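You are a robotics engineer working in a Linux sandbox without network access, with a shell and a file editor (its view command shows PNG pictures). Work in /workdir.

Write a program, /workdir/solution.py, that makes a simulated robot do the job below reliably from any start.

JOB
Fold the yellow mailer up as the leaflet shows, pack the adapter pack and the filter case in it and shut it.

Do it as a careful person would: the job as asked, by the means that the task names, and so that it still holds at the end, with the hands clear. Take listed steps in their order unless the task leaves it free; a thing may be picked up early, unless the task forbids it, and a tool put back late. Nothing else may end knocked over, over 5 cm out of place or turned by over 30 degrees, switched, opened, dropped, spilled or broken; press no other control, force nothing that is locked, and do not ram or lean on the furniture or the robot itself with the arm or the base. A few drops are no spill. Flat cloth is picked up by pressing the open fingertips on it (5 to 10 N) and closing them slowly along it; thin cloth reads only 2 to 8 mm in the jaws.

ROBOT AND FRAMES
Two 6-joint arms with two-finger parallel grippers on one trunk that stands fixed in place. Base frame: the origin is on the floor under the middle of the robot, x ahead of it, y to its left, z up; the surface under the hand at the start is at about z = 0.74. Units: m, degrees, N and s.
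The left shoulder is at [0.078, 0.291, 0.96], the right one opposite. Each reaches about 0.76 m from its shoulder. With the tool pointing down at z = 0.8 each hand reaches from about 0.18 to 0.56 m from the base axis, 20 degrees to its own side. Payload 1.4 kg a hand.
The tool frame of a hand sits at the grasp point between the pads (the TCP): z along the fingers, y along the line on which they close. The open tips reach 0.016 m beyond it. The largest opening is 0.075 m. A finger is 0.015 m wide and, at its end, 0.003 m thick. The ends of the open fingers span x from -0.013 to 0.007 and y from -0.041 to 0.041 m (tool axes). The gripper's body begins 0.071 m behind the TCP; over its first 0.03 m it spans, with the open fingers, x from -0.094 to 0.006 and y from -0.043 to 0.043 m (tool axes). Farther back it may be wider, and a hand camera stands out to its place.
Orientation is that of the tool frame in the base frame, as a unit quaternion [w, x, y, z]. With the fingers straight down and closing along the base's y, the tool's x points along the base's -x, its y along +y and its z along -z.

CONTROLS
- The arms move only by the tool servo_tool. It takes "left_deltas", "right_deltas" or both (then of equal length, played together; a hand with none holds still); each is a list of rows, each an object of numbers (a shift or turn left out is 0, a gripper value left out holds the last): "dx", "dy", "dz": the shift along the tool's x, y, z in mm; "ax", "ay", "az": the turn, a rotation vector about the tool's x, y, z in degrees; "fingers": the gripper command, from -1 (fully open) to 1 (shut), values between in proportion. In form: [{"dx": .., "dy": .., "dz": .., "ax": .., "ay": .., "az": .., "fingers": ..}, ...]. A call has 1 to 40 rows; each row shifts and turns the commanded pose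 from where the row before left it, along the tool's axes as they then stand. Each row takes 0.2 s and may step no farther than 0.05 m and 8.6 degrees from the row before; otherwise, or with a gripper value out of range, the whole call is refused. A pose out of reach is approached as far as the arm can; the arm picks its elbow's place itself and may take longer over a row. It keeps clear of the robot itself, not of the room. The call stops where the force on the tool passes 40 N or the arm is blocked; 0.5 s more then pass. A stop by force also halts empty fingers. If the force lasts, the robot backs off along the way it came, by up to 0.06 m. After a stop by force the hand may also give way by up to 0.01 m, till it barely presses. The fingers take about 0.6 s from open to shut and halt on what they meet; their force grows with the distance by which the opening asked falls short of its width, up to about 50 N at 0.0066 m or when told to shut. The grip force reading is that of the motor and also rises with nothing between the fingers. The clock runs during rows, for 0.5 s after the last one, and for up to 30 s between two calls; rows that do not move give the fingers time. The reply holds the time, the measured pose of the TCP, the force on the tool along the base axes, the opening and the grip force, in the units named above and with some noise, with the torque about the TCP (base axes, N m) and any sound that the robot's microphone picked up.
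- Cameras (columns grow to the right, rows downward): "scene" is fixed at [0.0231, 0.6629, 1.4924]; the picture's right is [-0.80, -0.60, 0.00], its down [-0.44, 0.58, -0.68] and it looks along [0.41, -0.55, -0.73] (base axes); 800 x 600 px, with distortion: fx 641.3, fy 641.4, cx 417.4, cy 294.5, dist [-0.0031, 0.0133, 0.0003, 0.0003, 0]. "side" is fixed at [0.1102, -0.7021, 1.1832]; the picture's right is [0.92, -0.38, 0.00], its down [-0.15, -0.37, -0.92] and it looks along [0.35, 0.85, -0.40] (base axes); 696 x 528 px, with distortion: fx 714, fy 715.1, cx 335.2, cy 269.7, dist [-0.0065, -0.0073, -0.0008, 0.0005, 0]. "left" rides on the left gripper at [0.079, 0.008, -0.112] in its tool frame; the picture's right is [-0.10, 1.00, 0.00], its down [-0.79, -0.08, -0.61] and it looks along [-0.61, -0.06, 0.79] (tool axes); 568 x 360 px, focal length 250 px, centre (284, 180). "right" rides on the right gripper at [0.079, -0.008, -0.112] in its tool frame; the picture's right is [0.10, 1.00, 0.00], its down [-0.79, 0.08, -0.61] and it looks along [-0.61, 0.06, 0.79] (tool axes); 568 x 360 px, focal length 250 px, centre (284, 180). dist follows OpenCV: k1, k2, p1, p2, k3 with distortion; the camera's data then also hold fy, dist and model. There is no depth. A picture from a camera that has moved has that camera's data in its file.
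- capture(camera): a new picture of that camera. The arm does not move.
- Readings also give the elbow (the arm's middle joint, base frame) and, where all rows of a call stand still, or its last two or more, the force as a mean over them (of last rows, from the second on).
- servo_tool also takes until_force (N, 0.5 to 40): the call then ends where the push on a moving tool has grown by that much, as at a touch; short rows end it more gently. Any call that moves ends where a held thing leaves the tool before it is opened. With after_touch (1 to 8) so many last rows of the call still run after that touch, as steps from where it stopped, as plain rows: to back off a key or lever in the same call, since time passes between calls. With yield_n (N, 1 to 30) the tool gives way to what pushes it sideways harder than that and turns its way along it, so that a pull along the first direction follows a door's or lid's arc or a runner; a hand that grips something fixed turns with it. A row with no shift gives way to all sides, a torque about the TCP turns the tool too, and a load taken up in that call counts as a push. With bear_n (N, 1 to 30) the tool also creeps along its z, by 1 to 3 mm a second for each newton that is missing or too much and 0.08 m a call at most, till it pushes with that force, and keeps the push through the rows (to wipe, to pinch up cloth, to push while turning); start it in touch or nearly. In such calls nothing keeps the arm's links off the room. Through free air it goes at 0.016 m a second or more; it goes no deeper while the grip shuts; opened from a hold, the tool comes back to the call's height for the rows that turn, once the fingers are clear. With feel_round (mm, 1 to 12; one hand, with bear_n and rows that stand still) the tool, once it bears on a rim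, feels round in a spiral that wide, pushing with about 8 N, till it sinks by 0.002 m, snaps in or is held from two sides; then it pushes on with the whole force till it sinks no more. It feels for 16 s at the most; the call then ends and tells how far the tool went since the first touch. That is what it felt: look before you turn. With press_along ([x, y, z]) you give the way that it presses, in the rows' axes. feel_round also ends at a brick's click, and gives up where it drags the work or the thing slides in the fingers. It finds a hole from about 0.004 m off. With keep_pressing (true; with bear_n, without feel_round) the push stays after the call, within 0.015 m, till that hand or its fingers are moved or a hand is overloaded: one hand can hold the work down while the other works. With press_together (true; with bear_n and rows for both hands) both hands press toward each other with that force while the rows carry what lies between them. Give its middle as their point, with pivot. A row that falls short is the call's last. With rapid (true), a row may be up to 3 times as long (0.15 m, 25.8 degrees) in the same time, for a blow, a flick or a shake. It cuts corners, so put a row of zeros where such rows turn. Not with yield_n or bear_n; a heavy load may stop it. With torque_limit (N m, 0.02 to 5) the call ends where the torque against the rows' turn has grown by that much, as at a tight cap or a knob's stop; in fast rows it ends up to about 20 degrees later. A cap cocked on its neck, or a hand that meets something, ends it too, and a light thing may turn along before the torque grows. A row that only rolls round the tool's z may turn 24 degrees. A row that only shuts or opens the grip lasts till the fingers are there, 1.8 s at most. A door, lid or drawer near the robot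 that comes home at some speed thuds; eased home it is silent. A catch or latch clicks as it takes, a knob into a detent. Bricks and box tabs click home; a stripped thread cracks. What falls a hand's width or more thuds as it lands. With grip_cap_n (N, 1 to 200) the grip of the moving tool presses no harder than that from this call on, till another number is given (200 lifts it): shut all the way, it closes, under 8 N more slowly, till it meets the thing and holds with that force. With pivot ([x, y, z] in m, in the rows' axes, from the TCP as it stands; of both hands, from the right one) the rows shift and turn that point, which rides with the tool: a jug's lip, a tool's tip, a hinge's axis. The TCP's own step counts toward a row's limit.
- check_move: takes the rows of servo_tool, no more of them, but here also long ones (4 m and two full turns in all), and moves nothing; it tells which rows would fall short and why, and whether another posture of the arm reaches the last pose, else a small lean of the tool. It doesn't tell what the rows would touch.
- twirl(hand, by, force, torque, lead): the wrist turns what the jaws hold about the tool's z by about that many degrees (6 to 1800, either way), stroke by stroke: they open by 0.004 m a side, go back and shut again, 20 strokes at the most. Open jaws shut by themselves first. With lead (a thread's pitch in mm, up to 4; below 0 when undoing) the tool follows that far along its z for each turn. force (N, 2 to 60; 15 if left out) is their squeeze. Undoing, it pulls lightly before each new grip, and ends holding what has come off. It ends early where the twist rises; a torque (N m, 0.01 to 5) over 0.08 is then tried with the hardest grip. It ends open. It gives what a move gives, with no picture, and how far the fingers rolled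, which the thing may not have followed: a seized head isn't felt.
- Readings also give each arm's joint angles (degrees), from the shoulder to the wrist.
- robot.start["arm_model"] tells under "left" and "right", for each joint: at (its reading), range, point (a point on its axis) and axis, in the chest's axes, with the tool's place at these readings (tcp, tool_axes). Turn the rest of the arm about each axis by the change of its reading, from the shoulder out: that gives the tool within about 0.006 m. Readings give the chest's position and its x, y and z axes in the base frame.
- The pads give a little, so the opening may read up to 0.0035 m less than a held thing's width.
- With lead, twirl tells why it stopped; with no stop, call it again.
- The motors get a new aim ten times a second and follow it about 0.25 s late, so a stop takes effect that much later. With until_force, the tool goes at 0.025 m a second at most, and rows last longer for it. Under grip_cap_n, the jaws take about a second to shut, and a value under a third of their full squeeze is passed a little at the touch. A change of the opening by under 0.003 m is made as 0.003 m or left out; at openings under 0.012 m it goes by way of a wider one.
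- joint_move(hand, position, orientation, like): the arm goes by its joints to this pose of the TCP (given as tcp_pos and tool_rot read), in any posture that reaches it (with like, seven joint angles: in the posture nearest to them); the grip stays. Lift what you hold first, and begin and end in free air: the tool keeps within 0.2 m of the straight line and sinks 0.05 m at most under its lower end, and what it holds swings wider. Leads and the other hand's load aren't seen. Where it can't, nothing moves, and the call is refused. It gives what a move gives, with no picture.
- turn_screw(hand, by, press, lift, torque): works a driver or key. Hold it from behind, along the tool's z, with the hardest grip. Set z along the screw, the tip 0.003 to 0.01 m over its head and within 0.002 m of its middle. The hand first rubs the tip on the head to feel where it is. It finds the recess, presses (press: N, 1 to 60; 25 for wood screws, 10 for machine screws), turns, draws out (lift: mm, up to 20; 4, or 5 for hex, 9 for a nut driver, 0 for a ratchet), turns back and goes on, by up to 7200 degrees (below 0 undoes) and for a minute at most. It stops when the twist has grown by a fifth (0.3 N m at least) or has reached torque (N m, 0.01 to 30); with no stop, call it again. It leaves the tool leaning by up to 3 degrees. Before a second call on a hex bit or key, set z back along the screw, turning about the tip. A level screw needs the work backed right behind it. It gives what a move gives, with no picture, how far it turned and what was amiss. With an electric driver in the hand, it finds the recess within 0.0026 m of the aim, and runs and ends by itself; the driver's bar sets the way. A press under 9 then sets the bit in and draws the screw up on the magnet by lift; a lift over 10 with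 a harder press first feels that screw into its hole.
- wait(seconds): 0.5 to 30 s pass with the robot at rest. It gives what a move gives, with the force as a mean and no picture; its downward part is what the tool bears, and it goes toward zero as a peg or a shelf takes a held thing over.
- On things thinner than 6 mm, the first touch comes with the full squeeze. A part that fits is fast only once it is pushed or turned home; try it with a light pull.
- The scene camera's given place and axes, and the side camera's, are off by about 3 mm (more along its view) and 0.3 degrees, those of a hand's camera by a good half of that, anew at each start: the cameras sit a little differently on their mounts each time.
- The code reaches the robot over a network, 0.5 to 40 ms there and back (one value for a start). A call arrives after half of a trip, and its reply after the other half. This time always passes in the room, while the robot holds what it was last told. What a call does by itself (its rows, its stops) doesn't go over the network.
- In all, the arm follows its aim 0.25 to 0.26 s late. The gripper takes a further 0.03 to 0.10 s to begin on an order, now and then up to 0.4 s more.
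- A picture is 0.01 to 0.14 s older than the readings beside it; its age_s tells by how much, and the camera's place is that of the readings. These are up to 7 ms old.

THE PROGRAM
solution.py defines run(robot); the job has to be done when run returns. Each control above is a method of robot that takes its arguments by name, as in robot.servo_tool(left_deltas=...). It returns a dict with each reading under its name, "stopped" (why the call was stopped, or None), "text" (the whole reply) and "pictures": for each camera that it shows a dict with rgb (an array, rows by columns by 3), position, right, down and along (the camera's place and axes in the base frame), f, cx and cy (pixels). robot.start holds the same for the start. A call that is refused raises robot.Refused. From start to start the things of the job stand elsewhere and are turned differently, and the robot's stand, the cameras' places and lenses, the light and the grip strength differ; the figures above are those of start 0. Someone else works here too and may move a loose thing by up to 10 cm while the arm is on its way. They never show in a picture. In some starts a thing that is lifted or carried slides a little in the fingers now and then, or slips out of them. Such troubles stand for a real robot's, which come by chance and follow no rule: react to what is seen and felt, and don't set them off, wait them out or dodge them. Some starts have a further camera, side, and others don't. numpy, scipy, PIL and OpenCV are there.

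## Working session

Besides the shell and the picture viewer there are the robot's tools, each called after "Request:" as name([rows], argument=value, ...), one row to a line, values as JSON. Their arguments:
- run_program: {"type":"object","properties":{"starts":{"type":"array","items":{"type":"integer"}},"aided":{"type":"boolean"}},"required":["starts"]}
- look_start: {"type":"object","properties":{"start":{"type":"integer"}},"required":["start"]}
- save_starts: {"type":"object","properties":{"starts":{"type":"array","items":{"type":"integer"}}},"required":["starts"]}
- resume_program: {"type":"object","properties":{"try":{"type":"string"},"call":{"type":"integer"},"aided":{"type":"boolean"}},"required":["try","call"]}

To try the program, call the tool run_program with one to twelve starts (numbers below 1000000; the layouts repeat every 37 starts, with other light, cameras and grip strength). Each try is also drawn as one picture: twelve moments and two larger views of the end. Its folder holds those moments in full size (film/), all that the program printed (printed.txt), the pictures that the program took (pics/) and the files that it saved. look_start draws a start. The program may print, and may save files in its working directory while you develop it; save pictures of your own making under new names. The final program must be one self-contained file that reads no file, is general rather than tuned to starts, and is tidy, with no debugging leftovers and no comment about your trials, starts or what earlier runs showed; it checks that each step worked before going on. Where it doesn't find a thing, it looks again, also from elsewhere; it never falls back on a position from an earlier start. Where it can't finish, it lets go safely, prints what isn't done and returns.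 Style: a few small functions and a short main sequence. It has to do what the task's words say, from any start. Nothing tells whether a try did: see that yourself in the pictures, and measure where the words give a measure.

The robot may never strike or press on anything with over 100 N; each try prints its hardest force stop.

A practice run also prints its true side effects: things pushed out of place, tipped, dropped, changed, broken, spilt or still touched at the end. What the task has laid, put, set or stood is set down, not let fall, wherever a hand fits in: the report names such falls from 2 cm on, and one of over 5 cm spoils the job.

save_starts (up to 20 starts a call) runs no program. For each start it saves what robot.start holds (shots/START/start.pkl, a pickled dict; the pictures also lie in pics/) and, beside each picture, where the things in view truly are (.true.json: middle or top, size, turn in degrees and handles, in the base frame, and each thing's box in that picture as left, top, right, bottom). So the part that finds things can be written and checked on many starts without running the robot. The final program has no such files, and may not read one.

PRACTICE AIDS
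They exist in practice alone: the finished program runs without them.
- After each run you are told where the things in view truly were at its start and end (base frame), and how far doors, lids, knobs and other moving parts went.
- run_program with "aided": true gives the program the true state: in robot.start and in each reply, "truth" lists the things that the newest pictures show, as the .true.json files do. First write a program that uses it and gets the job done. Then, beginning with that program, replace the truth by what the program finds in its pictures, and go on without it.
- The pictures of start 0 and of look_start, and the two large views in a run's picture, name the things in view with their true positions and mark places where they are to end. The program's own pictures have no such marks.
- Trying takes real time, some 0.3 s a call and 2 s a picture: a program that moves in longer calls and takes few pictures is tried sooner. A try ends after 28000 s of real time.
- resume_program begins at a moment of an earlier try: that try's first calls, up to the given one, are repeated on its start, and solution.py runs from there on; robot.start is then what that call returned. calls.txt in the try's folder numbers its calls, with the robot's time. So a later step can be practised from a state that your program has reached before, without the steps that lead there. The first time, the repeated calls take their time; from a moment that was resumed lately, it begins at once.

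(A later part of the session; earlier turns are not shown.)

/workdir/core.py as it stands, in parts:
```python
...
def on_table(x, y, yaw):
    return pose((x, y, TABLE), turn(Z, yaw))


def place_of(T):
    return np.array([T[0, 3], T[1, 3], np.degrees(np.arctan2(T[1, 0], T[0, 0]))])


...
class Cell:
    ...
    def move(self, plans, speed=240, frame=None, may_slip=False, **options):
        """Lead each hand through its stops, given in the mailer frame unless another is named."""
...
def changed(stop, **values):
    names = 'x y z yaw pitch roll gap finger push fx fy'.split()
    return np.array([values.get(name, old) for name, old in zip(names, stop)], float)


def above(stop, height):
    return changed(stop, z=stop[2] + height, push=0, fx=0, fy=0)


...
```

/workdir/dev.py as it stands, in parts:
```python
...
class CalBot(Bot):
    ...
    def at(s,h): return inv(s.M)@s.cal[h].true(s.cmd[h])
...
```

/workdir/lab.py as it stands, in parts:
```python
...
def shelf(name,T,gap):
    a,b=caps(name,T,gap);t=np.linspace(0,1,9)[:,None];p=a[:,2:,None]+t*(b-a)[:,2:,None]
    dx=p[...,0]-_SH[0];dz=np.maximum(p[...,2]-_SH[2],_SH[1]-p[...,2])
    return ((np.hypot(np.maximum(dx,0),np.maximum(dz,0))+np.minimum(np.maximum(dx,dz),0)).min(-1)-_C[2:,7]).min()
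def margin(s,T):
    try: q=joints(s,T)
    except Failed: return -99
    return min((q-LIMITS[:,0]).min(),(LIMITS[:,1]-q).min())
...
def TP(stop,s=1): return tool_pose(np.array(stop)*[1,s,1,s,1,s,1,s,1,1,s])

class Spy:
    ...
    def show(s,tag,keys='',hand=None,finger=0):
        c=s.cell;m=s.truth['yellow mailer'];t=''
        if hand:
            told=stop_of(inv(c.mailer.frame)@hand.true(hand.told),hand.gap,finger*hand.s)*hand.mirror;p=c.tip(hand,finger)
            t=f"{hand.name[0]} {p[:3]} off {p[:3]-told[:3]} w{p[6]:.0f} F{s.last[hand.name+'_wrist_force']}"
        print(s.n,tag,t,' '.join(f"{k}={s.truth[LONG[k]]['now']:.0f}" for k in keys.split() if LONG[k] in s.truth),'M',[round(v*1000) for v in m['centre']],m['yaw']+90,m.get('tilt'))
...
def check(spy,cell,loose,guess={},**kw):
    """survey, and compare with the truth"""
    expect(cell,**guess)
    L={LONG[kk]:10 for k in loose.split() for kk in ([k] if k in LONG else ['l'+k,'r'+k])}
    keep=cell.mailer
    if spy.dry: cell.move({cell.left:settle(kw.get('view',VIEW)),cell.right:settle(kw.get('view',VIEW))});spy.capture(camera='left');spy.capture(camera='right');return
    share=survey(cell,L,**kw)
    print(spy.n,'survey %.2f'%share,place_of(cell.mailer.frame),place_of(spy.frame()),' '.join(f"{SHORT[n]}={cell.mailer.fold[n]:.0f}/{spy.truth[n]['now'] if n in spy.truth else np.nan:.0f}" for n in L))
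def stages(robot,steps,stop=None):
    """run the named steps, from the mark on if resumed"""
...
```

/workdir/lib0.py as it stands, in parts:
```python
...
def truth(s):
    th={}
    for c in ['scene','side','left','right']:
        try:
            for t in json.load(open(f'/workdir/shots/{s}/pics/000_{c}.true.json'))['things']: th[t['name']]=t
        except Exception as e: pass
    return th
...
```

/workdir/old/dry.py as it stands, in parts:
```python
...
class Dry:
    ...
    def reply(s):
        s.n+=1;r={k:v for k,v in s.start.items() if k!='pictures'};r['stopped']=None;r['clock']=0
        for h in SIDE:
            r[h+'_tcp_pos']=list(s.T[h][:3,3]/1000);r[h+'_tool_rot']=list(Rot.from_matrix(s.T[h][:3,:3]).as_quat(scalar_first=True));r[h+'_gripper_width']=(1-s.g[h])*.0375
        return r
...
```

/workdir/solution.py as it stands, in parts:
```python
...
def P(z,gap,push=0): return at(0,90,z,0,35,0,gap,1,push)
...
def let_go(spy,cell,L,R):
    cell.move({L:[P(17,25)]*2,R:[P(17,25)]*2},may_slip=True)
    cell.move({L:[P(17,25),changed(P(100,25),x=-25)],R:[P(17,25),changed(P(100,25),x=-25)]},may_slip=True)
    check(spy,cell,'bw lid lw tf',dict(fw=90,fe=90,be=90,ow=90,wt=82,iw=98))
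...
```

```bash
cd /workdir && cat solution.py && cat lab.py && cat dry.py
```

```text
import sys;sys.path.insert(0,'/workdir')
from lab import *
def cal(spy,cell,L,R):
    cell.mailer.frame=spy.frame()
    if not spy.dry: calibrate(cell)
    cell.move({R:[cell.park(R)]})
def caught(spy,cell,L,R):
    stop=at(-46,25,CARD,-90,0,2.5,75,1,4)
    press(cell,L,stop,45)
    cell.move({L:[changed(stop,gap=65)]*4+[changed(stop,gap=65,push=16,roll=0)]*2},grip_cap_n=5)
    stop=changed(stop,push=18)
    cell.move({L:[changed(stop,gap=60,roll=-a) for a in range(0,27,2)]},grip_cap_n=10);spy.show('rolled','fw',L,1);print(cell.reply['left_gripper_force'])
    cell.move({L:[changed(stop,roll=-26)]*2+[at(-47,25,30,-90,0,-26,75,1),at(-60,25,50,-90,0,20,75,1)]});spy.show('off','fw',L,1)
    check(spy,cell,'fw',dict(fw=8))
def front(spy,cell,L,R):
    rest=cell.mailer.fold['front wall']
    hold=at(25,50,CARD,0,10,-40,0,0,22)
    d=min(10,61*way(rest)[1]-2)
    def S(a,force=3):
        x,z=(-56.5,1.3)+61*way(180-a)-d*way(180-max(a,70))
        f=force*way(90-a)-5*max(way(a)[0],0)*way(180-a)
        return at(x,25,z,-90,0,20,60,-1,-f[1],f[0])
    s0=above(S(rest),0)
    cell.move({R:[above(hold,100)],L:[changed(s0,x=-130,z=50)]})
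    press(cell,R,hold)
    cell.move({L:[changed(s0,x=-130,z=20),changed(s0,x=-125),s0]+[S(a) for a in (rest,rest+5,30,45,60,75,90,105,120,135)]+[S(144,10)]},speed=80);spy.show('over','fw lfe',L,-1)
    cell.reply=spy.wait(seconds=15);spy.show('held','fw lfe',L,-1)
    cell.move({L:[S(a) for a in (120,100,80)]+[changed(s0,x=-75,z=90)]})
    cell.move({R:[above(hold,0),above(hold,100)]})
    check(spy,cell,'fw fe',dict(fw=85))
def tilted(a,gap,h=0):
    return above(stop_of(pose((-56.5,0,1.3),turn(Y,-a))@pose((56.5,0,-1.3))@tool_pose(at(-56.5,52,28,-90,30,0)),gap,0),h)
def B(a,force=1.2,d=30):
    o=np.interp(a,[30,90],[15,0]),np.interp(a,[30,60,148],[14,14,5]),np.interp(a,[30,90],[-59,-50])
    x,z=(56.5,1.3)+190*way(a)+(2+8*way(a-90)[0])*way(a-90);f=force*way(a+90)
    return at(*((x,72.7,z)+d*tool_pose(at(0,0,0,*o))[:3,2]),*o,75,1,-f[1],f[0])
hold=at(-20,78,CARD,-105,40,10,0,0,20);flap=at(0,185,CARD,-90,42,0,70,0,25)
def back1(spy,cell,L,R):
    g=tilted(5,40);u=B(8,0);print(u)
    cell.move({R:[changed(above(g,70),y=90),above(g,40),g],L:[at(130,200,120,10,20,-50,75,1),changed(u,y=92,z=30)]})
    cell.move({R:[tilted(5,0)]*4+[tilted(45,0,50)]},grip_cap_n=25);spy.show('tilt','fw bw',R);print(spy.truth.get('tuck flap'))
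    cell.move({L:[changed(u,y=90),u]},speed=80);spy.show('under','fw bw llw',L,1)
    cell.move({R:[tilted(10,0,15),tilted(5,0),tilted(5,40),tilted(5,40),tilted(5,40,50)]});spy.show('let go','fw bw llw',L,1)
    cell.move({R:[changed(hold,z=85,y=120,x=-45,push=0)]})
    press(cell,R,hold,60);spy.show('hold','fw bw llw tf',R)
    for aa in ((10,20,35),(50,65),(80,95,104)):
        cell.move({L:[B(a) for a in aa]},speed=160);spy.show(aa[-1],'fw bw lid llw tf',L,1)
    cell.reply=spy.wait(seconds=4)
    cell.move({L:[B(a) for a in (90,75,60,45,35)]});spy.show('back','fw bw lid llw tf',L,1)
def W(a,r,force,pitch=5):
    x,z=(56.5,1.3)+r*way(a)+5*way(a-90);f=force*way(a+90)
    return at(x,55,z,0,pitch,-50,75,1,-f[1],f[0])
def back2(spy,cell,L,R):
    cell.move({R:[above(hold,0),above(hold,10),above(flap,15)]})
    press(cell,R,flap,10);spy.show('hold','fw bw llw',R)
    cell.move({L:[B(a) for a in (45,60,75,90,105,120,130)]+[W(126,100,2),W(126,55,3)]},speed=160);spy.show('slid','fw bw lid llw row lbe tf',L,1)
    cell.move({L:[W(135,55,5),W(145,55,11),W(154,55,13)]},speed=80)
    cell.reply=spy.wait(seconds=15);spy.show('held','fw bw lid lbe',L,1)
    cell.move({L:[W(145,55,8),W(130,55,3),W(110,55,1),W(90,55,0,0)]},speed=160);expect(cell,bw=90,be=-25)
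    cell.move({L:[at(95,70,56,0,0,-50,75,1),at(95,160,56,0,0,-50,30,1),at(70,175,60,0,10,-50,0,1),at(0,175,90,0,20,-50,0,1)]})
    cell.move({R:[above(flap,0),above(flap,100)]})
    check(spy,cell,'fw fe bw be lid lw tf',dict(bw=80))
def E(sg,e,force=2.2,back=0):
    u=np.array([-sg*way(e)[1],way(e)[0]]);v=np.array([-sg*way(e)[0],-way(e)[1]])
    o=(np.interp(e,[0,90,142],[5,15,35]),np.interp(e,[90,142],[5,0]),-58) if sg>0 else (np.interp(e,[0,45,110],[-22,-15,15]),np.interp(e,[110,142],[18,10]),-58)
    t=(5 if sg>0 else np.interp(e,[0,90],[12,4]))+back
    return at(*((sg*57,85)+43*u-t*v),13,*o,0,0,0,*(force*v))
def ears_of(spy,cell,H,O):
    n=H.name[0]
    press(cell,O,flap,60)
    for sg,k in ((1,n+'be'),(-1,n+'fe')):
        e0=cell.mailer.fold[LONG[k]];s0=E(sg,e0,0,18)
        cell.move({H:[changed(s0,x=0 if sg>0 else -50,y=170,z=70),changed(s0,y=160,z=40)]})
        cell.move({H:[changed(s0,y=150),s0]},speed=80)
        for ee in ((e0,10,35,60,90,115,140),):
            cell.move({H:[E(sg,e) for e in ee]},speed=80);spy.show(f'{k} {ee[-1]}',f'fw bw {k} {n}lw',H)
        cell.reply=spy.wait(seconds=10);expect(cell,**{k:75})
        cell.move({H:[E(sg,115,.5),E(sg,90,0),E(sg,70,0),changed(E(sg,70,0),x=sg*20,y=140,z=50)]},speed=120);spy.show('off',f'fw bw {k} {n}lw',H)
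    if n=='l':
        w=lambda x,y,fx=0: at(x,y,48,0,0,-55,0,0,0,fx)
        cell.move({H:[w(20,165),w(90,165),w(90,65)]})
        cell.move({H:[w(70,65),w(59,65,-1),w(59,65,-1),w(59,65,-1)]},speed=60);spy.show('upright','fw bw lid',H)
        cell.move({H:[w(90,65),w(90,165),at(0,175,90,0,20,-50)]})
    cell.move({O:[above(flap,0),above(flap,100)]})
    check(spy,cell,'fw fe bw be lid lw tf')
def ears1(spy,cell,L,R): ears_of(spy,cell,R,L)
def ears2(spy,cell,L,R): ears_of(spy,cell,L,R)
def grip(a,gap,h=0,y=35):
    return above(stop_of(pose((-56.5,0,1.3),turn(Y,-a))@pose((56.5,0,-1.3))@tool_pose(at(-56.5,y,30,-90,30,0)),gap,0),h)
def A(b,force=1):
    y,z=(88.2,1.3)+100*way(b)+3*way(b-90);f=force*way(b+90)
    return at(np.interp(b,[10,90],[0,-12]),y,z,0,np.interp(b,[10,90],[25,38]),-50,0,-1,-f[1],0,f[0])
def J(inner,outer,push=0,fy=0,x=-12,pitch=38):
    d=np.subtract(outer,inner)
    return at(x,*inner,0,pitch,np.degrees(np.arctan2(d[1]/way(pitch)[0],d[0])),np.hypot(d[0],d[1]/way(pitch)[0]),-1,push,0,fy)
def P(z,gap,push=0): return at(0,90,z,0,35,0,gap,1,push)
def rolled(stop,a):
    return stop_of(pose((0,90,0),turn(X,-a))@pose((0,-90,0))@tool_pose(stop),stop[6],stop[7])
def roll_of(spy,cell,H):
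    n=H.name[0];keys=f'fw bw {n}ow {n}wt {n}iw {n}fe {n}be {n}lw'
    cell.move({H:[A(b) for b in (20,35,50,65,80,92)]},speed=120);spy.show('A',keys,H,-1)
    for js in ([J((86,103),(130,52)),J((74,98),(108,48),fy=-2),J((64,84),(90,46),fy=-3)],[J((69,70),(90,45),3,-3),J((69,61),(90,42),5,-3)],[J((63,48),(90,39),3,-2,-8),J((62,38),(90,38),2,-1,-4,36)]):
        cell.move({H:js},speed=60,may_slip=True);spy.show(f'J{js[-1][1:3]}',keys,H,-1)
    def go(tag,stops,**kw): cell.move({H:stops},speed=50,may_slip=True,**kw);spy.show(tag,keys,H,1);print('   grip',cell.reply[H.name+'_gripper_force'])
    go('a',[P(17,30)])
    for cap,push in ((6,14),(10,20),(16,28)):
        go('b',[P(19,0)]*4,grip_cap_n=200)
        cell.mailer.frame=cell.mailer.frame@pose((0,H.s*(cell.tip(H,1)[1]-90),0))
        go('c',[P(19,0)]*3+[P(15,0,push)]*3,grip_cap_n=cap)
        if 'click' in str(cell.reply.get('heard')): break
        go('o',[P(19,14)]*2)
def side1(spy,cell,H,O):
    n=H.name[0];keys=f'fw bw {n}ow {n}wt {n}iw {n}fe {n}be'
    g=grip(7,40);u=changed(A(10,0),z=30)
    cell.move({O:[changed(above(g,70),y=90),above(g,40),g],H:[at(-20,200,110,0,25,-50,0,-1),changed(u,y=238,z=40)]})
    t0=cell.tip(O)
    cell.move({O:[grip(7,0)]*4+[grip(32,0,60)]},grip_cap_n=200);spy.show('lift',keys,O)
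    cell.move({H:[changed(u,y=230),u]},speed=120)
    cell.move({O:[grip(10,0,15),grip(0,0),grip(0,0)],H:[A(10,0)]},speed=100)
    cell.move({O:[changed(grip(0,0),push=14,fy=-2)]*2},speed=50);spy.show('down',keys,O)
    d=(cell.tip(O)-t0-grip(0,0)+grip(7,0))*O.mirror;print(d[:4]);cell.mailer.frame=cell.mailer.frame@pose((d[0],d[1],0));print(place_of(cell.mailer.frame))
    roll_of(spy,cell,H)
def side2(spy,cell,L,R):
    keys='fw bw row rwt riw rfe rbe lwt liw';u=changed(A(10,0),z=30)
    cell.move({L:[P(15,0,5)]*3},grip_cap_n=200)
    g=grip(0,40)
    cell.move({R:[g,g,above(g,45),changed(above(g,70),y=90),at(-20,200,110,0,25,-50,0,-1),changed(u,y=238,z=40)]});spy.show('R off',keys,L,1)
    t0=cell.tip(L,1)
    cell.move({L:[rolled(P(17,0),15)]*2},speed=100);spy.show('tilt',keys,L,1);print(spy.truth['right inner wall']['centre'])
    cell.move({R:[changed(u,y=230),u]},speed=120)
    cell.move({L:[rolled(P(15,0),-3)]*3,R:[A(10,0)]},speed=100)
    cell.move({L:[changed(rolled(P(15,0),-3),push=16)]*2},speed=50);spy.show('down',keys,L,1);print(t0[:6],cell.tip(L,1)[:6],place_of(cell.mailer.frame))
    roll_of(spy,cell,R)
def let_go(spy,cell,L,R):
    cell.move({L:[P(17,25)]*2,R:[P(17,25)]*2},may_slip=True)
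    cell.move({L:[P(17,25),changed(P(100,25),x=-25)],R:[P(17,25),changed(P(100,25),x=-25)]},may_slip=True)
    check(spy,cell,'bw lid lw tf',dict(fw=90,fe=90,be=90,ow=90,wt=82,iw=98))
def run(robot): stages(robot,[cal,caught,front,back1,back2,ears1,ears2,side1,side2,let_go])
"""development harness: resume, truth, dry runs, clearances, drawing"""
import os,sys,pickle,copy,time
import numpy as np,cv2
import core
from core import *
import kin,geo,caps as _c,lib0
from scipy.spatial import cKDTree
np.set_printoptions(precision=1,suppress=True,linewidth=200)
_C,_SH=pickle.load(open('/workdir/caps.pkl','rb'))
SHORT={n:''.join(w[0] for w in n.split()) for n in NAMES[1:]};SHORT['lid']='lid'
LONG={v:k for k,v in SHORT.items()}
VIEW=at(-70,130,150,-40,35,-15)
def G(gap): return 1-gap/37.5
def caps(name,T,gap): return _c.place(np.array([kin.chain(name,kin.ik(name,T))]),np.array([G(gap)]),_C)
def armgap(TL,TR,gl,gr):
    a,b=caps('left',TL,gl);c,d=caps('right',TR,gr)
    return (_c.segdist(a[:,:,None],b[:,:,None],c[:,None],d[:,None])-_C[:,7][:,None]-_C[:,7]).min()
def shelf(name,T,gap):
    a,b=caps(name,T,gap);t=np.linspace(0,1,9)[:,None];p=a[:,2:,None]+t*(b-a)[:,2:,None]
    dx=p[...,0]-_SH[0];dz=np.maximum(p[...,2]-_SH[2],_SH[1]-p[...,2])
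    return ((np.hypot(np.maximum(dx,0),np.maximum(dz,0))+np.minimum(np.maximum(dx,dz),0)).min(-1)-_C[2:,7]).min()
def margin(s,T):
    try: q=joints(s,T)
    except Failed: return -99
    return min((q-LIMITS[:,0]).min(),(LIMITS[:,1]-q).min())
_cl={}
def cloud(gap):
    k=round(gap)
    if k not in _cl: _cl[k]=geo.cloud(G(k))
    return _cl[k]
def gripgap(TL,TR,gl,gr):
    return cKDTree(apply(TL,cloud(gl))).query(apply(TR,cloud(gr))[::2],distance_upper_bound=99)[0].min()
from scipy.ndimage import distance_transform_edt
_DT=[(distance_transform_edt(np.pad(LABELS!=i,80,constant_values=True))/2).astype(np.float32) for i in range(len(NAMES))]
def cardgap(T,gap,fold,skip=(),tipfree=14):
    """clearance of the gripper (pose in mailer frame) to each panel, leaving out the last mm of the fingers"""
    P=cloud(gap);P=apply(T,P[P[:,2]<16-tipfree]);out={}
    for i,A in enumerate(panel_poses(fold)):
        if SHORT.get(NAMES[i],'floor') in skip: continue
        Q=apply(inv(A),P);u,v=(np.round((Q[:,:2]+CORNER)*2).astype(int)+80).T
        d=_DT[i][v.clip(0,1059),u.clip(0,979)]
        ins=d<.6;dd=np.hypot(d,np.maximum(np.abs(Q[:,2])-1.3,0)).min()
        if ins.any() and dd<4:
            z=Q[ins,2];z=z[np.abs(z)<40]
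            if len(z) and z.min()<0<z.max() and np.sort(np.abs(z))[0]<4: dd=-min(z.max(),-z.min())
        out[SHORT.get(NAMES[i],'floor')]=dd
    out['table']=P[:,2].min()
    return out
def F(**kw):
    f=dict.fromkeys(NAMES[1:],0.)
    for k,v in kw.items():
        for kk in ([k] if k in LONG else ['l'+k,'r'+k]): f[LONG[kk]]=v
    return f
def draw(scenes,path='/workdir/v/a.png',S=1.0):
    """scenes: list of (fold,[(T,gap)..],title); three views each"""
    rows=[]
    for fold,hands,title in scenes:
        ims=[]
        for R in (np.array([[0,-1,0],[-1,0,0],[0,0,-1.]]),np.array([[0,-1,0],[0,0,-1],[1,0,0.]]),np.array([[1,0,0],[0,0,-1],[0,1,0.]])):
            top=R[2,2]!=0;im=np.full((int(440*S) if top else int(440*S),int(560*S),3),235,np.uint8);c=np.array([280,240 if top else 400])*S
            items=[]
            for A,(_,_,_,o) in zip(panel_poses(fold),PANELS.values()):
                Q=apply(A,np.c_[o,np.zeros(len(o))])@R.T;items.append((Q[:,2].mean(),Q))
            for _,Q in sorted(items,key=lambda t:-t[0]):
                q=[np.round(Q[:,:2]*S+c).astype(np.int32)];cv2.fillPoly(im,q,(90,210,240));cv2.polylines(im,q,True,(0,70,110))
            for (T,gap),col in zip(hands,((200,0,0),(0,0,200))):
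                for p in (apply(T,cloud(gap))@R.T)[:,:2]*S+c: cv2.circle(im,(int(p[0]),int(p[1])),0,col)
            if not top: cv2.line(im,(0,int(c[1])),(9999,int(c[1])),(0,0,0))
            ims.append(im)
        cv2.putText(ims[0],title,(4,14),0,.45,(0,0,0));rows.append(np.hstack(ims))
    cv2.imwrite(path,np.vstack(rows))
def TP(stop,s=1): return tool_pose(np.array(stop)*[1,s,1,s,1,s,1,s,1,1,s])

class Spy:
    """wraps the robot: counts calls, keeps the truth and the state for resuming"""
    def __init__(s,robot):
        s.robot=robot;s.start=robot.start;s.Refused=robot.Refused;s.truth={};s.n=0;s.cell=None;s.pics=[];s.note(robot.start);s.last=robot.start;s.dry=isinstance(robot,Dry)
    def note(s,r):
        for t in r.get('truth',[]): s.truth[t['name'].replace('yellow mailer ','')]=t
    def key(s):
        r=s.last;return np.r_[np.r_[r['left_tcp_pos'],r['right_tcp_pos'],r['left_gripper_width']/3,r['right_gripper_width']/3]*1000,r['left_joint angles'],r['right_joint angles']]
    def mark(s,name):
        """a moment to resume from"""
        print(f'MARK {name} call {s.n} t={s.last["clock"]}')
        if s.dry: return
        c=s.cell;d={k:v for k,v in c.__dict__.items() if k not in('robot','reply')}
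        with open('/workdir/marks.pkl','ab') as f: pickle.dump((s.key(),name,s.n,s.truth,d),f)
    def restore(s):
        if s.start['clock']==0: return None
        f=open('/workdir/marks.pkl','rb');best=3;got=None
        try:
            while True:
                e=pickle.load(f);d=np.abs(e[0]-s.key()).sum()
                if d<best+.5: best=min(best,d);got=e
        except EOFError: pass
        assert got,'no mark here'
        s.n=got[2];s.truth={**got[3],**s.truth};s.cell.__dict__.update(got[4]);[setattr(h,'aim',h.told) for h in (s.cell.left,s.cell.right)];print('resumed at',got[1],s.n);return got[1]
    def __getattr__(s,k):
        def call(**kw):
            r=getattr(s.robot,k)(**kw);s.n+=1;s.note(r)
            if 'left_tcp_pos' in r: s.last=r
            if r.get('stopped'): print('  !STOP',s.n,r['stopped'][:110])
            for ln in r.get('text','').split('\n'):
                if 'click' in ln or 'thud' in ln or 'crack' in ln: print('  ~',s.n,ln[:150])
            if k=='capture' and not s.dry:
                pickle.dump(dict(pic=r['pictures'][kw['camera']],reply={a:b for a,b in s.last.items() if a not in('pictures','arm_model')},truth=dict(s.truth),cam=kw['camera'],
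                    errors={h.name:h.errors for h in(s.cell.left,s.cell.right)},frame=s.cell.mailer.frame,fold=dict(s.cell.mailer.fold)),open(f'pic{s.n:03d}.pkl','wb'))
            return r
        return call
    def frame(s):
        m=s.truth['yellow mailer'];return on_table(m['centre'][0]*1000,m['centre'][1]*1000,m['yaw']+90)
    def fold(s): return {n:s.truth[n]['now'] if n in s.truth else 0. for n in NAMES[1:]}
    def show(s,tag,keys='',hand=None,finger=0):
        c=s.cell;m=s.truth['yellow mailer'];t=''
        if hand:
            told=stop_of(inv(c.mailer.frame)@hand.true(hand.told),hand.gap,finger*hand.s)*hand.mirror;p=c.tip(hand,finger)
            t=f"{hand.name[0]} {p[:3]} off {p[:3]-told[:3]} w{p[6]:.0f} F{s.last[hand.name+'_wrist_force']}"
        print(s.n,tag,t,' '.join(f"{k}={s.truth[LONG[k]]['now']:.0f}" for k in keys.split() if LONG[k] in s.truth),'M',[round(v*1000) for v in m['centre']],m['yaw']+90,m.get('tilt'))
class Dry:
    Refused=ValueError
    def __init__(s,n):
        s.start=lib0.start(n);s.start['truth']=list(lib0.truth(n).values());s.H={h:Hand(h,s.start) for h in('left','right')};s.n=0;s.t=0
        s.T={h:s.H[h].told for h in s.H};s.g={h:75 for h in s.H};s.worst=np.full(5,99.)
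    def reply(s):
        s.n+=1;r={k:v for k,v in s.start.items() if k not in('pictures','truth')};r['stopped']=None;r['clock']=round(s.t,1)
        for h in s.H:
            r[h+'_tcp_pos']=list(s.T[h][:3,3]/1000);r[h+'_tool_rot']=list(kin.Rot.from_matrix(s.T[h][:3,:3]).as_quat(scalar_first=True));r[h+'_gripper_width']=s.g[h]/1000
        return r
    def servo_tool(s,**kw):
        rows={h:kw[h+'_deltas'] for h in s.H if h+'_deltas' in kw};w=[];cg={}
        for i in range(len(next(iter(rows.values())))):
            for h in rows:
                d=rows[h][i];v=np.array([d[k] for k in('dx','dy','dz','ax','ay','az')]);assert np.linalg.norm(v[:3])<50 and np.linalg.norm(v[3:])<8.6,v
                s.T[h]=s.T[h]@shift(v);s.g[h]=(1-d['fingers'])*37.5
            L,R=s.T['left'],s.T['right'];gl,gr=s.g['left'],s.g['right'];s.t+=.2
            w.append((gripgap(L,R,gl,gr),armgap(L,R,gl,gr),min(shelf(h,s.T[h],s.g[h]) for h in rows),margin(1,L),margin(-1,R)))
            if s.cell is not None and os.environ.get('CARD'):
                for h in rows:
                    for n,v in cardgap(inv(s.cell.mailer.frame)@s.T[h],s.g[h],s.cell.mailer.fold).items():
                        if v<cg.get(h[0]+':'+n,(4,))[0]: cg[h[0]+':'+n]=(v,i)
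        if cg: fr=sys._getframe(3);print('  card',s.n+1,fr.f_code.co_name,fr.f_lineno,' '.join(f'{n}={v:.0f}@{i}' for n,(v,i) in cg.items()),'/',i,file=sys.stderr) if fr.f_code.co_name in os.environ['CARD'] else 0
        k=np.argmin(w,0);w=np.min(w,0);s.t+=.5;s.worst=np.minimum(s.worst,w)
        if (w<[10,10,10,4,4]).any():
            fr=sys._getframe(3);print('!!',s.n+1,fr.f_code.co_name,fr.f_lineno,'grip,arm,shelf,limL,limR',w,'rows',k,*[joints(s.H[h].s,s.T[h]).round() for h in rows],file=sys.stderr)
        return s.reply()
    def wait(s,seconds): s.t+=seconds;return s.reply()
    def capture(s,camera):
        r=s.reply();r['pictures']=s.start['pictures'];return r
def begin(robot):
    spy=Spy(robot);cell=Cell(spy);spy.cell=cell
    if spy.dry: robot.cell=cell
    return spy,cell,spy.restore()
def expect(cell,**guess):
    for k,v in guess.items():
        for kk in ([k] if k in LONG else ['l'+k,'r'+k]): cell.mailer.fold[LONG[kk]]=v
def check(spy,cell,loose,guess={},**kw):
    """survey, and compare with the truth"""
    expect(cell,**guess)
    L={LONG[kk]:10 for k in loose.split() for kk in ([k] if k in LONG else ['l'+k,'r'+k])}
    keep=cell.mailer
    if spy.dry: cell.move({cell.left:settle(kw.get('view',VIEW)),cell.right:settle(kw.get('view',VIEW))});spy.capture(camera='left');spy.capture(camera='right');return
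    share=survey(cell,L,**kw)
    print(spy.n,'survey %.2f'%share,place_of(cell.mailer.frame),place_of(spy.frame()),' '.join(f"{SHORT[n]}={cell.mailer.fold[n]:.0f}/{spy.truth[n]['now'] if n in spy.truth else np.nan:.0f}" for n in L))
def stages(robot,steps,stop=None):
    """run the named steps, from the mark on if resumed"""
    spy,cell,res=begin(robot);names=[f.__name__ for f in steps]
    for f in steps[names.index(res)+1 if res else 0:]:
        try: f(spy,cell,cell.left,cell.right)
        except Failed as e: print('FAILED',f.__name__,str(e)[:80]);return
        spy.mark(f.__name__)
        if f.__name__==stop: break
import sys,io,contextlib,lab,solution
d=lab.Dry(int(sys.argv[1]) if len(sys.argv)>1 else 0)
if len(sys.argv)>4:
    for t in d.start['truth']:
        if t['name']=='yellow mailer': t['centre']=[float(sys.argv[2])/1000,float(sys.argv[3])/1000,.741];t['yaw']=float(sys.argv[4])-90
with contextlib.redirect_stdout(io.StringIO()): solution.run(d)
print('dry ok',d.n,'calls',round(d.t),'s',d.worst)
```

```bash
cd /workdir && cat plan.py p12.py p13.py p15.py p16.py tab.py lib0.py; python tab.py; ls runs/060_start0 runs/060_start0/pics | head -60
```

```text
from lab import *
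POSES=[(395,176,10),(340,270,0),(405,200,0),(360,100,0)]
def reach(stop,s,poses=None):
    out=[]
    for w in poses or POSES:
        T=on_table(*w)@TP(stop,s);m=margin(s,T)
        if m>-99:
            q=joints(s,T);j=np.minimum(q-LIMITS[:,0],LIMITS[:,1]-q).argmin()+1;sh=shelf('left' if s>0 else 'right',T,stop[6])
            out.append(f'{m:.0f}(J{j})'+(f'S{sh:.0f}' if sh<15 else ''))
        else: out.append('far')
    return ' '.join(out)
def rep(tag,stop,s,fold,other=None,poses=None,both=False):
    cg=cardgap(TP(stop,s),stop[6],fold);t=' '.join(f'{k}:{v:.0f}' for k,v in cg.items() if v<12 and k!='table')
    o=''
    if other is not None:
        A,B=(stop,other) if s>0 else (other,stop);o=f' grip {gripgap(TP(A,1),TP(B,-1),A[6],B[6]):.0f}'
        try: o+=f' arm {min(armgap(on_table(*w)@TP(A,1),on_table(*w)@TP(B,-1),A[6],B[6]) for w in poses or POSES):.0f}'
        except Exception: pass
    print(f'{tag:10s}',reach(stop,s,poses),('| '+reach(stop,-s,poses)) if both else '','|',t,o)
import itertools
def mreach(stop,s,w):
    T=on_table(*w)@TP(stop,s);m=margin(s,T)
    return m if m<0 else min(m,shelf('left' if s>0 else 'right',T,stop[6])/2+3)
def search(frames,yaws,pitches,rolls,poses,sides=(1,-1),need=4,top=8):
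    """frames: list of (stop, fold, skip)"""
    out=[]
    for o in itertools.product(yaws,pitches,rolls):
        c=99;who=''
        for st,fold,skip in frames:
            st=st.copy();st[3:6]=o;g=cardgap(TP(st),st[6],fold,skip);k=min(g,key=g.get)
            if g[k]<c: c=g[k];who=k
            if c<need: break
        if c<need: continue
        m=[]
        for s in sides:
            for w in poses:
                m.append(min(mreach(np.r_[st[:3],o,st[6:]],s,w) for st,_,_ in frames))
        out.append((min(m),c,who,o,np.round(m).astype(int).tolist()))
    out.sort(key=lambda t:-min(t[0],20)-min(t[1],12))
    for t in out[:top]: print(f'  o={t[3]} clear {t[1]:.0f} ({t[2]}) reach {t[4]}')
from plan import *
BOX=dict(fw=90,bw=90,fe=90,be=90,ow=90,wt=82,iw=98)
def on_panel(name,stop,f0,f1):
    i=NAMES.index(name);return stop_of(panel_poses(f1)[i]@inv(panel_poses(f0)[i])@tool_pose(stop),stop[6],stop[7])
PS=[(395,176,10),(420,150,20),(400,100,0),(420,40,0)]
if __name__=='__main__':
  for pitch in (45,55):
    for hold in (at(-56.5,55,35,-90,45,0),at(-25,85,48,0,45,0,9)):
      print('wing pitch',pitch,hold[:6])
      rep('hold',hold,-1,F(**BOX,lw=85),None,PS,both=True)
      for w in (0,45,90,120,140):
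        f=F(**BOX,llw=w);st=on_panel('left lid wing',at(56.5,77.3+28,62.4+62,-90,pitch,0),F(**BOX),f)
        rep(f'w{w}',st,1,f,hold,PS,both=True)
  hold=at(-56.5,55,35,-90,45,0)
  for pitch in (0,20,40):
    for lid in (0,-20):
      print('tuck pitch',pitch,'lid',lid)
      for w in (0,45,90,105,120):
        f=F(**BOX,lw=85,tf=w,lid=lid*w/120);st=on_panel('tuck flap',at(56.5,40,62.4+110+25,-90,pitch,0),F(**BOX),f)
        rep(f't{w}',st,1,f,hold,PS)
from p12 import *
PS=[(395,176,10),(420,150,20),(400,100,0),(400,230,10),(440,176,0)]
def Tg(tf,p,gap=0,lid=0): return on_panel('tuck flap',at(56.5,48,62.4+110+25,-90,p,0,gap),F(**BOX),F(**BOX,tf=tf,lid=lid))
def Wg(e):
    u=np.array([-way(e)[1],way(e)[0]]);v=np.array([-way(e)[0],-way(e)[1]])
    return at(*((56.5,77.3)+40*u-5*v),128,np.interp(e,[0,90,142],[5,15,35]),np.interp(e,[90,142],[5,0]),-58)
def Cl(l,tf,o,y=0):
    x,z=(56.5,62.4)+110*way(90+l)+30*way(90+l+tf)+3*way(l+tf)
    return at(x,y,z,*o)
if __name__=='__main__':
  for p in (60,75,88):
    print('pitch',p)
    for tf in (0,40,75,100,120):
        rep(f't{tf}',Tg(tf,p),-1,F(**BOX,tf=tf),None,PS,both=True)
    rep('open',Tg(75,p,40),1,F(**BOX,tf=75,llw=87),Tg(75,p),PS)
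  for e in (0,45,90,120,142):
    rep(f'w{e}',Wg(e),1,F(**BOX,tf=75,llw=e),Tg(75,75),PS,both=True)
  back=at(62,40,45,0,0,-55)
  rep('back',back,-1,F(**BOX,tf=75,lw=87),None,PS)
  for o in ((-90,15,45),(-90,15,35),(-60,30,30)):
    print(o)
    for l,tf in ((0,72),(0,112),(30,114),(60,115),(70,112)):
      rep(f'c{l}',Cl(l,tf,o,-25),1,F(**BOX,tf=tf,lid=l,lw=90),back,PS)
from p13 import *
def Tg(tf,p,gap=0,lid=0,y=48): return on_panel('tuck flap',at(56.5,y,62.4+110+25,-90,p,0,gap),F(**BOX),F(**BOX,tf=tf,lid=lid))
if __name__=='__main__':
  f=F(**BOX)
  for p,r in ((33,8),(33,12),(35,14)):
    y=33
    print(p,r,{k:round(v) for k,v in cardgap(TP(at(-1,y,12,0,p,r,62),-1),62,f).items() if v<25},{k:round(v) for k,v in cardgap(TP(at(-5,y,80,0,p,r,62),-1),62,f).items() if v<25})
  sets={'pack':[(at(-1,y,z,0,33,y/3,62),-1) for y in (33,-33) for z in (12,85)],
   'holdR':[(Tg(0,80),-1),(Tg(0,80,40,0,100),-1)],'roll':[(Tg(120,85,0,-20),-1)],'wingL':[(Wg(e),1) for e in (0,90,142)],'holdL':[(Tg(72,25,0,-10,30),1)],'wingR':[(Wg(e),-1) for e in (0,90,142)],
   'back':[(at(64,40,45,0,0,-55),-1)],'close':[(Cl(l,tf,(-90,15,40),-25),1) for l,tf in ((0,72),(70,112))]}
  print(list(sets))
  for x in (370,390,410,430):
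    for y in (90,120,150,180):
      for psi in (0,10,20):
        m=[round(min(mreach(st,s,(x,y,psi)) for st,s in v)) for v in sets.values()]
        if min(m)>-5: print(x,y,psi,m)
  for e in (0,45,90,120,142):
    rep(f'w{e}',Wg(e),-1,F(**BOX,rlw=e,tf=72,lid=-5),Tg(72,25,0,-5,30),PS[:3])
  rep('holdL',Tg(72,25,50,-10,30),1,F(**BOX,llw=87,tf=72,lid=-10),None,PS[:3])
from plan import *
for n in (4,6,8,9,12,14,27):
    g=lib0.truth(n)['adapter pack'];x,y=np.array(g['centre'][:2])*1000
    M=lambda yaw,p: round(min(mreach(at(0,0,z,0,p,0,75),-1,(x,y,yaw)) for z in (9,50)))
    print(n,x,y,[max((M(g['yaw']+k,p),wrap(g['yaw']+k)) for k in (90,270)) for p in (0,10,20,25,33)])
    print('    ',[M(a,33) for a in range(-120,121,20)])
print(pickle.load(open('caps.pkl','rb'))[1])
import json,glob,pickle,numpy as np
names=set()
for s in range(37):
    th={}
    for c in ['scene','side','left','right']:
        try:
            for t in json.load(open(f'shots/{s}/pics/000_{c}.true.json'))['things']: th[t['name']]=t
        except Exception as e: pass
    d=pickle.load(open(f'shots/{s}/start.pkl','rb'))
    m=th['yellow mailer'];i=th['yellow mailer inside']
    names|=set(th)
    g=[(k[:4],v['centre'][:2],v['yaw']) for k,v in th.items() if 'mailer' not in k and 'size' in v]
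    print(s,m['centre'],m['yaw'],len(d['pictures']),g, np.round(d['pictures']['scene']['position'],2), set([tuple(m['size'])]) if m['size']!=[0.176, 0.113, 0.003] else '')
print(names)
import json,pickle,numpy as np,cv2
def truth(s):
    th={}
    for c in ['scene','side','left','right']:
        try:
            for t in json.load(open(f'/workdir/shots/{s}/pics/000_{c}.true.json'))['things']: th[t['name']]=t
        except Exception as e: pass
    return th
def start(s): return pickle.load(open(f'/workdir/shots/{s}/start.pkl','rb'))
def project(cam,P):
    P=np.asarray(P,float)-cam['position']
    x,y,z=P@cam['right'],P@cam['down'],P@cam['along']
    x=x/z;y=y/z
    if 'dist' in cam:
        k1,k2,p1,p2,k3=cam['dist'];r=x*x+y*y
        g=1+k1*r+k2*r*r+k3*r**3
        x,y=x*g+2*p1*x*y+p2*(r+2*x*x),y*g+p1*(r+2*y*y)+2*p2*x*y
    return np.stack([cam['cx']+cam['f']*x,cam['cy']+cam.get('fy',cam['f'])*y],-1)
def mpose(th):
    # least squares pose from all parts
    m=th['yellow mailer'];return np.array(m['centre']),np.radians(m['yaw']+90)
0 [0.395, 0.176, 0.741] -80.0 4 [('adap', [0.385, -0.105], -3.0), ('filt', [0.379, -0.195], -3.0), ('good', [0.382, -0.15], -3.0)] [0.02 0.66 1.49] 
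1 [0.32, 0.228, 0.741] -113.0 4 [('adap', [0.388, -0.13], -173.0), ('filt', [0.376, -0.041], -173.0)] [0.04 0.65 1.48] 
2 [0.417, 0.047, 0.741] -94.0 4 [('adap', [0.597, -0.298], 158.0), ('filt', [0.631, -0.215], 158.0)] [ 0.37 -0.78  1.53] 
3 [0.515, 0.279, 0.741] -90.0 4 [('adap', [0.462, -0.115], 92.0), ('filt', [0.552, -0.112], 92.0), ('good', [0.507, -0.113], 92.0)] [ 0.54 -0.78  1.48] 
4 [0.317, 0.136, 0.741] -151.0 4 [('adap', [0.286, -0.217], 14.0), ('filt', [0.308, -0.305], 14.0), ('good', [0.297, -0.261], 14.0)] [-0.13  0.84  1.65] 
5 [0.488, 0.282, 0.741] -80.0 4 [('adap', [0.527, -0.118], 108.0), ('filt', [0.612, -0.089], 108.0)] [-0.15  0.61  1.9 ] 
6 [0.401, 0.219, 0.741] -87.0 4 [('adap', [0.326, -0.053], 76.0), ('filt', [0.414, -0.075], 76.0)] [0.   0.72 1.45] 
7 [0.469, 0.296, 0.741] -105.0 4 [('adap', [0.456, -0.083], -72.0), ('filt', [0.371, -0.111], -72.0), ('wash', [0.675, -0.328], 180.0)] [0.5  0.76 1.57] 
8 [0.346, 0.073, 0.741] -89.0 4 [('adap', [0.252, -0.227], 44.0), ('filt', [0.314, -0.291], 44.0), ('good', [0.283, -0.259], 44.0)] [ 0.36 -1.01  1.67] 
9 [0.389, 0.179, 0.741] -98.0 4 [('adap', [0.305, -0.13], 93.0), ('filt', [0.394, -0.126], 93.0)] [-0.01  0.66  1.44] 
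10 [0.406, 0.107, 0.741] -61.0 4 [('adap', [0.429, -0.177], -106.0), ('filt', [0.343, -0.152], -106.0), ('good', [0.386, -0.164], -106.0)] [-0.02  0.74  1.35] 
11 [0.353, 0.088, 0.741] -95.0 4 [('adap', [0.471, -0.262], 155.0), ('filt', [0.509, -0.18], 155.0), ('good', [0.49, -0.221], 155.0)] [0.38 0.63 1.46] 
12 [0.411, 0.013, 0.741] -83.0 4 [('adap', [0.29, -0.295], 73.0), ('filt', [0.376, -0.321], 73.0), ('good', [0.333, -0.308], 73.0)] [0.55 0.81 1.35] 
13 [0.33, 0.175, 0.741] -123.0 4 [('adap', [0.526, -0.135], -90.0), ('filt', [0.436, -0.135], -90.0)] [0.32 0.62 1.61] 
14 [0.306, 0.061, 0.741] -64.0 4 [('adap', [0.251, -0.255], 80.0), ('filt', [0.34, -0.271], 80.0), ('good', [0.295, -0.263], 80.0)] [0.81 0.37 1.6 ] 
15 [0.417, 0.052, 0.741] -146.0 4 [('adap', [0.485, -0.379], -107.0), ('filt', [0.399, -0.352], -107.0), ('good', [0.442, -0.366], -107.0)] [ 0.48 -1.09  1.8 ] 
16 [0.337, 0.166, 0.741] -92.0 4 [('adap', [0.298, -0.19], 34.0), ('filt', [0.349, -0.264], 34.0), ('good', [0.323, -0.227], 34.0)] [0.08 0.67 1.5 ] 
17 [0.366, 0.257, 0.741] -103.0 4 [('adap', [0.347, -0.202], 171.0), ('filt', [0.362, -0.113], 171.0)] [-0.    0.73  1.39] 
18 [0.438, 0.139, 0.741] -117.0 4 [('adap', [0.598, -0.159], -113.0), ('filt', [0.515, -0.124], -113.0)] [ 0.24 -0.57  1.62] 
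19 [0.453, 0.165, 0.741] -54.0 4 [('adap', [0.422, -0.238], -129.0), ('filt', [0.352, -0.181], -129.0)] [ 0.2  -0.56  1.7 ] 
20 [0.402, 0.088, 0.741] -115.0 4 [('adap', [0.421, -0.221], -84.0), ('filt', [0.331, -0.23], -84.0)] [0.05 0.62 1.39] 
21 [0.411, 0.141, 0.741] -121.0 4 [('adap', [0.388, -0.247], 0.0), ('filt', [0.389, -0.337], 0.0), ('good', [0.388, -0.292], 0.0), ('wash', [0.625, -0.528], 180.0)] [-0.43 -0.77  2.22] 
22 [0.467, 0.064, 0.741] -21.0 4 [('adap', [0.551, -0.239], -69.0), ('filt', [0.466, -0.271], -69.0), ('good', [0.508, -0.255], -69.0)] [0.91 0.58 1.55] 
23 [0.416, 0.181, 0.741] -84.0 4 [('adap', [0.428, -0.169], 6.0), ('filt', [0.437, -0.258], 6.0)] [ 0.2  -0.5   1.67] 
24 [0.452, 0.284, 0.741] -98.0 4 [('adap', [0.433, -0.116], -163.0), ('filt', [0.407, -0.03], -163.0)] [ 0.15 -0.43  1.67] 
25 [0.4, 0.303, 0.741] 140.0 4 [('adap', [0.432, -0.092], -56.0), ('filt', [0.358, -0.142], -56.0)] [-0.04  1.02  1.53] 
26 [0.467, 0.241, 0.741] -67.0 4 [('adap', [0.483, -0.104], -85.0), ('filt', [0.394, -0.112], -85.0)] [0.46 0.66 1.73] 
27 [0.364, 0.107, 0.741] -107.0 4 [('adap', [0.314, -0.3], -177.0), ('filt', [0.31, -0.21], -177.0), ('good', [0.312, -0.255], -177.0)] [-0.26  0.73  1.69] 
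28 [0.341, 0.097, 0.741] -92.0 4 [('adap', [0.437, -0.265], 117.0), ('filt', [0.517, -0.224], 117.0)] [0.47 0.68 1.42] 
29 [0.458, 0.245, 0.741] -18.0 4 [('adap', [0.519, -0.089], 100.0), ('filt', [0.608, -0.074], 100.0)] [0.03 0.96 1.77] 
30 [0.437, 0.189, 0.741] -118.0 4 [('adap', [0.453, -0.196], -171.0), ('filt', [0.438, -0.108], -171.0)] [0.09 0.61 1.48] 
31 [0.318, 0.261, 0.741] -56.0 4 [('adap', [0.538, -0.079], -115.0), ('filt', [0.456, -0.041], -115.0)] [0.   1.02 1.71] 
32 [0.444, 0.1, 0.741] -109.0 4 [('adap', [0.443, -0.251], 126.0), ('filt', [0.516, -0.199], 126.0), ('good', [0.479, -0.225], 126.0)] [ 0.33 -0.67  1.63] 
33 [0.301, 0.151, 0.741] -19.0 4 [('adap', [0.285, -0.273], 26.0), ('filt', [0.325, -0.353], 26.0)] [ 0.61 -0.82  1.39] 
34 [0.371, 0.017, 0.741] -87.0 4 [('adap', [0.537, -0.299], -126.0), ('filt', [0.463, -0.247], -126.0)] [ 0.21 -0.7   1.61] 
35 [0.454, 0.049, 0.741] -121.0 4 [('adap', [0.544, -0.286], 86.0), ('filt', [0.634, -0.292], 86.0)] [0.54 0.67 1.58] 
36 [0.461, 0.185, 0.741] -36.0 4 [('adap', [0.42, -0.226], 169.0), ('filt', [0.438, -0.137], 169.0)] [ 0.54 -0.79  1.45] 
{'yellow mailer left wall top', 'yellow mailer inside', 'yellow mailer back wall', 'yellow mailer left back ear', 'yellow mailer lid', 'yellow mailer left front ear', 'yellow mailer right back ear', 'yellow mailer tuck flap', 'yellow mailer left inner wall', 'yellow mailer right wall top', 'washing basket', 'yellow mailer right lid wing', 'yellow mailer right inner wall', 'adapter pack', 'yellow mailer', 'goods tray', 'yellow mailer right front ear', 'yellow mailer right outer wall', 'teal t-shirt', 'filter case', 'yellow mailer left outer wall', 'yellow mailer left lid wing', 'yellow mailer front wall'}
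runs/060_start0:
calls.txt
film
film.png
pic129.pkl
pic130.pkl
pics
printed.txt
solution.py

runs/060_start0/pics:
133_right.json
133_right.png
165_left.json
165_left.png
166_right.json
166_right.png
```

View /workdir/start0/pics/000_scene.png

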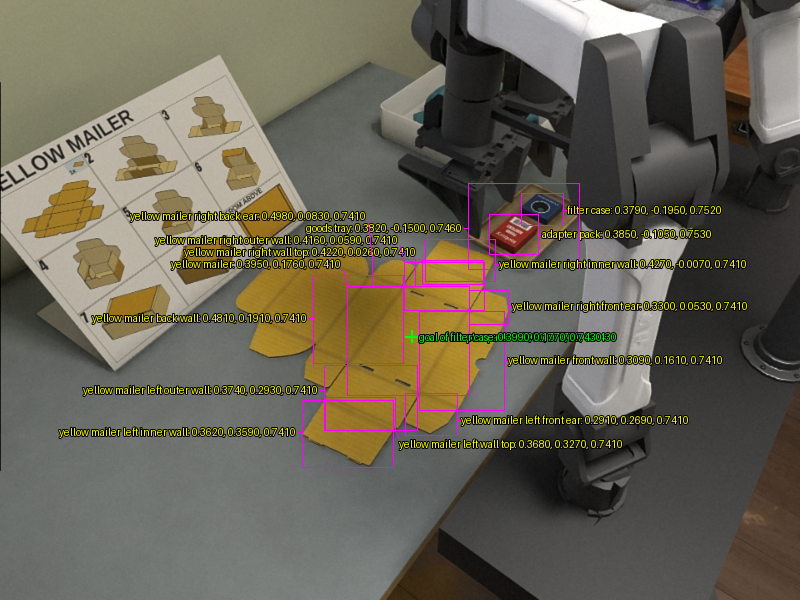

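```bash
cd /workdir && cp solution.py old/s060.py && tail -12 runs/060_start0/printed.txt && python - <<'E'
s=open('solution.py').read()
i=s.index('def let_go')
s=s[:i]+'''def let_go(spy,cell,L,R):
    wide=changed(P(17,26),y=98);up=changed(wide,x=-25,z=105)
    cell.move({R:[wide]*3},may_slip=True)
    cell.move({R:[wide,up,changed(up,y=200)]},may_slip=True)
    target=on_table(395,130,10)
    cell.move({L:[P(19,0)]*4},frame=target,speed=80);cell.mailer.frame=target;spy.show('slid','bw lid',L,1)
    cell.move({L:[wide]*3},may_slip=True)
    cell.move({L:[wide,up]},may_slip=True)
    check(spy,cell,'bw lid lw tf',dict(fw=90,fe=90,be=90,ow=90,wt=82,iw=98))
def good(spy,n):
    t=spy.truth[n];return f"{n[:4]} {np.array(t['centre'])*1000} {t['yaw']} {t.get('tilt')}"
def pack(spy,cell,L,R):
    for name,y,w,k in (('adapter pack',-35,52,(90,270)),('filter case',35,56,(0,90,180,270))):
        t=spy.truth[name];g=at(3,0,9,0,33,0,75)
        Fs=[on_table(*np.array(t['centre'][:2])*1000,t['yaw']+a) for a in k]
        Fr=max(Fs,key=lambda f:min(margin(-1,f@TP(g,-1)),shelf('right',f@TP(g,-1),75)/2+3) if margin(-1,f@TP(g,-1))>0 else -99);print(place_of(Fr))
        cell.move({R:[above(g,110),above(g,40)]},frame=Fr)
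        cell.move({R:[g,g]},frame=Fr,speed=80)
        g=changed(g,gap=0)
        cell.move({R:[g]*4},frame=Fr,grip_cap_n=20);print(good(spy,name),cell.reply['right_gripper_width'],cell.reply['right_gripper_force'])
        cell.move({R:[above(g,30)]},frame=Fr);print(good(spy,name),cell.reply['right_gripper_width'])
        p=at(2,y,13,0,33,y/3,0)
        cell.move({R:[at(0,160,90,0,33,0),changed(p,z=90),changed(p,z=60)]});spy.show('over','bw lid',R);print(good(spy,name))
        cell.move({R:[p,p]},speed=80);spy.show('down','bw lid',R);print(good(spy,name))
        p=changed(p,gap=w+9)
        cell.move({R:[p]*3},may_slip=True);print(good(spy,name))
        cell.move({R:[p,changed(p,z=95,x=-10),at(-10,160,100,0,33,0,75)]},may_slip=True);spy.show('up','bw lid',R);print(good(spy,name))
    check(spy,cell,'bw lid lw tf')
def run(robot): stages(robot,[cal,caught,front,back1,back2,ears1,ears2,side1,side2,let_go,pack])
'''
open('solution.py','w').write(s)
E
CARD="let_go pack" python dry.py 0
```

```text
121 J[69. 61.] r [-5.6 68.3 64.9] off [13.1 -3.3 12.8] w32 F[6.2, 2.0, -0.5] fw=91 bw=89 row=90 rwt=86 riw=8 rfe=90 rbe=90 rlw=0 M [395, 173, 741] 12.0 0
122 J[62. 38.] r [ 2.8 60.1 41.9] off [ 9.4 -1.   6.1] w27 F[-2.2, -4.8, 4.9] fw=91 bw=89 row=90 rwt=99 riw=42 rfe=90 rbe=90 rlw=0 M [395, 173, 741] 12.0 0
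123 a r [ 5.6 89.  21.8] off [ 5.6 -1.   4.8] w30 F[-0.5, -1.9, 4.6] fw=91 bw=89 row=90 rwt=99 riw=54 rfe=90 rbe=90 rlw=0 M [395, 173, 741] 12.0 0
   grip 0.5
124 b r [ 6.2 90.1 22.2] off [6.2 0.1 3.2] w9 F[2.9, 5.1, 3.0] fw=91 bw=89 row=90 rwt=77 riw=103 rfe=90 rbe=90 rlw=0 M [395, 173, 741] 12.0 0
   grip 49.8
  ~ 125 heard: click, click
125 c r [ 1.4 91.7 10.5] off [ 24.1 -13.   15.2] w10 F[0.8, 1.8, 7.8] fw=91 bw=89 row=90 rwt=82 riw=99 rfe=90 rbe=90 rlw=0 M [395, 173, 741] 12.0 0
   grip 5.0
MARK side2 call 125 t=289.7
130 survey 0.21 [368.1 160.5  11.7] [311. 153.  12.] bw=87/89 lid=-4/0 llw=-7/0 rlw=3/0 tf=-1/-1
MARK let_go call 130 t=294.5
dry ok 144 calls 312 s [11.  16.1  6.2  2.7 15.1]!! 1 cal 6 grip,arm,shelf,limL,limR [  inf 139.8 172.    2.7  15.1] rows [0 0 0 0 0] [19. 16. 92. 72. 90. 19.]
  card 88 go 104 l:lfe=-14@2 / 2
  card 89 go 104 l:lfe=-14@0 / 4
  card 90 go 104 l:lfe=-17@3 l:fw=-3@6 / 8
  card 91 go 104 l:fw=3@0 l:lfe=-23@1 / 4
  card 92 go 104 l:lfe=-11@0 / 3
  card 93 go 104 l:lfe=-17@3 l:fw=-12@7 / 9
  card 94 go 104 l:fw=-6@0 l:lfe=-23@2 / 5
  card 95 go 104 l:lfe=-11@0 / 3
  card 96 go 104 l:lfe=-16@3 l:fw=-26@8 l:table=3@8 / 10
!! 96 go 104 grip,arm,shelf,limL,limR [26.7 34.6  6.2 23.5 56.3] rows [0 0 8 8 0] [ 14.  17. 152. -10. 102.  20.]
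  card 97 go 104 l:fw=-20@0 l:lfe=-24@4 / 7
  card 108 go 104 r:rfe=-14@1 / 1
  card 109 go 104 r:rfe=-14@0 / 4
  card 110 go 104 r:rfe=-18@3 r:fw=-3@6 r:row=4@6 / 8
  card 111 go 104 r:fw=1@0 r:rfe=-23@1 / 4
  card 112 go 104 r:rfe=-11@0 / 3
  card 113 go 104 r:rfe=-17@3 r:fw=-15@7 r:row=-2@7 r:table=-1@7 / 9
  card 114 go 104 r:fw=-9@0 r:rfe=-24@3 r:row=1@0 / 6
  card 115 go 104 r:rfe=-11@0 / 3
  card 116 go 104 r:rfe=-17@3 r:fw=-20@8 r:row=-11@9 r:table=-10@9 / 11
  card 117 go 104 r:fw=-20@0 r:rfe=-24@4 r:row=-6@0 r:table=-4@0 / 7
  card 118 let_go 136 r:rfe=-21@0 / 2
  card 119 let_go 137 r:rfe=-21@0 / 5
  card 120 let_go 139 l:fw=1@0 l:lfe=-19@0 / 6
  card 121 let_go 140 l:lfe=-21@1 / 3
  card 122 let_go 141 l:lfe=-21@0 / 2
```

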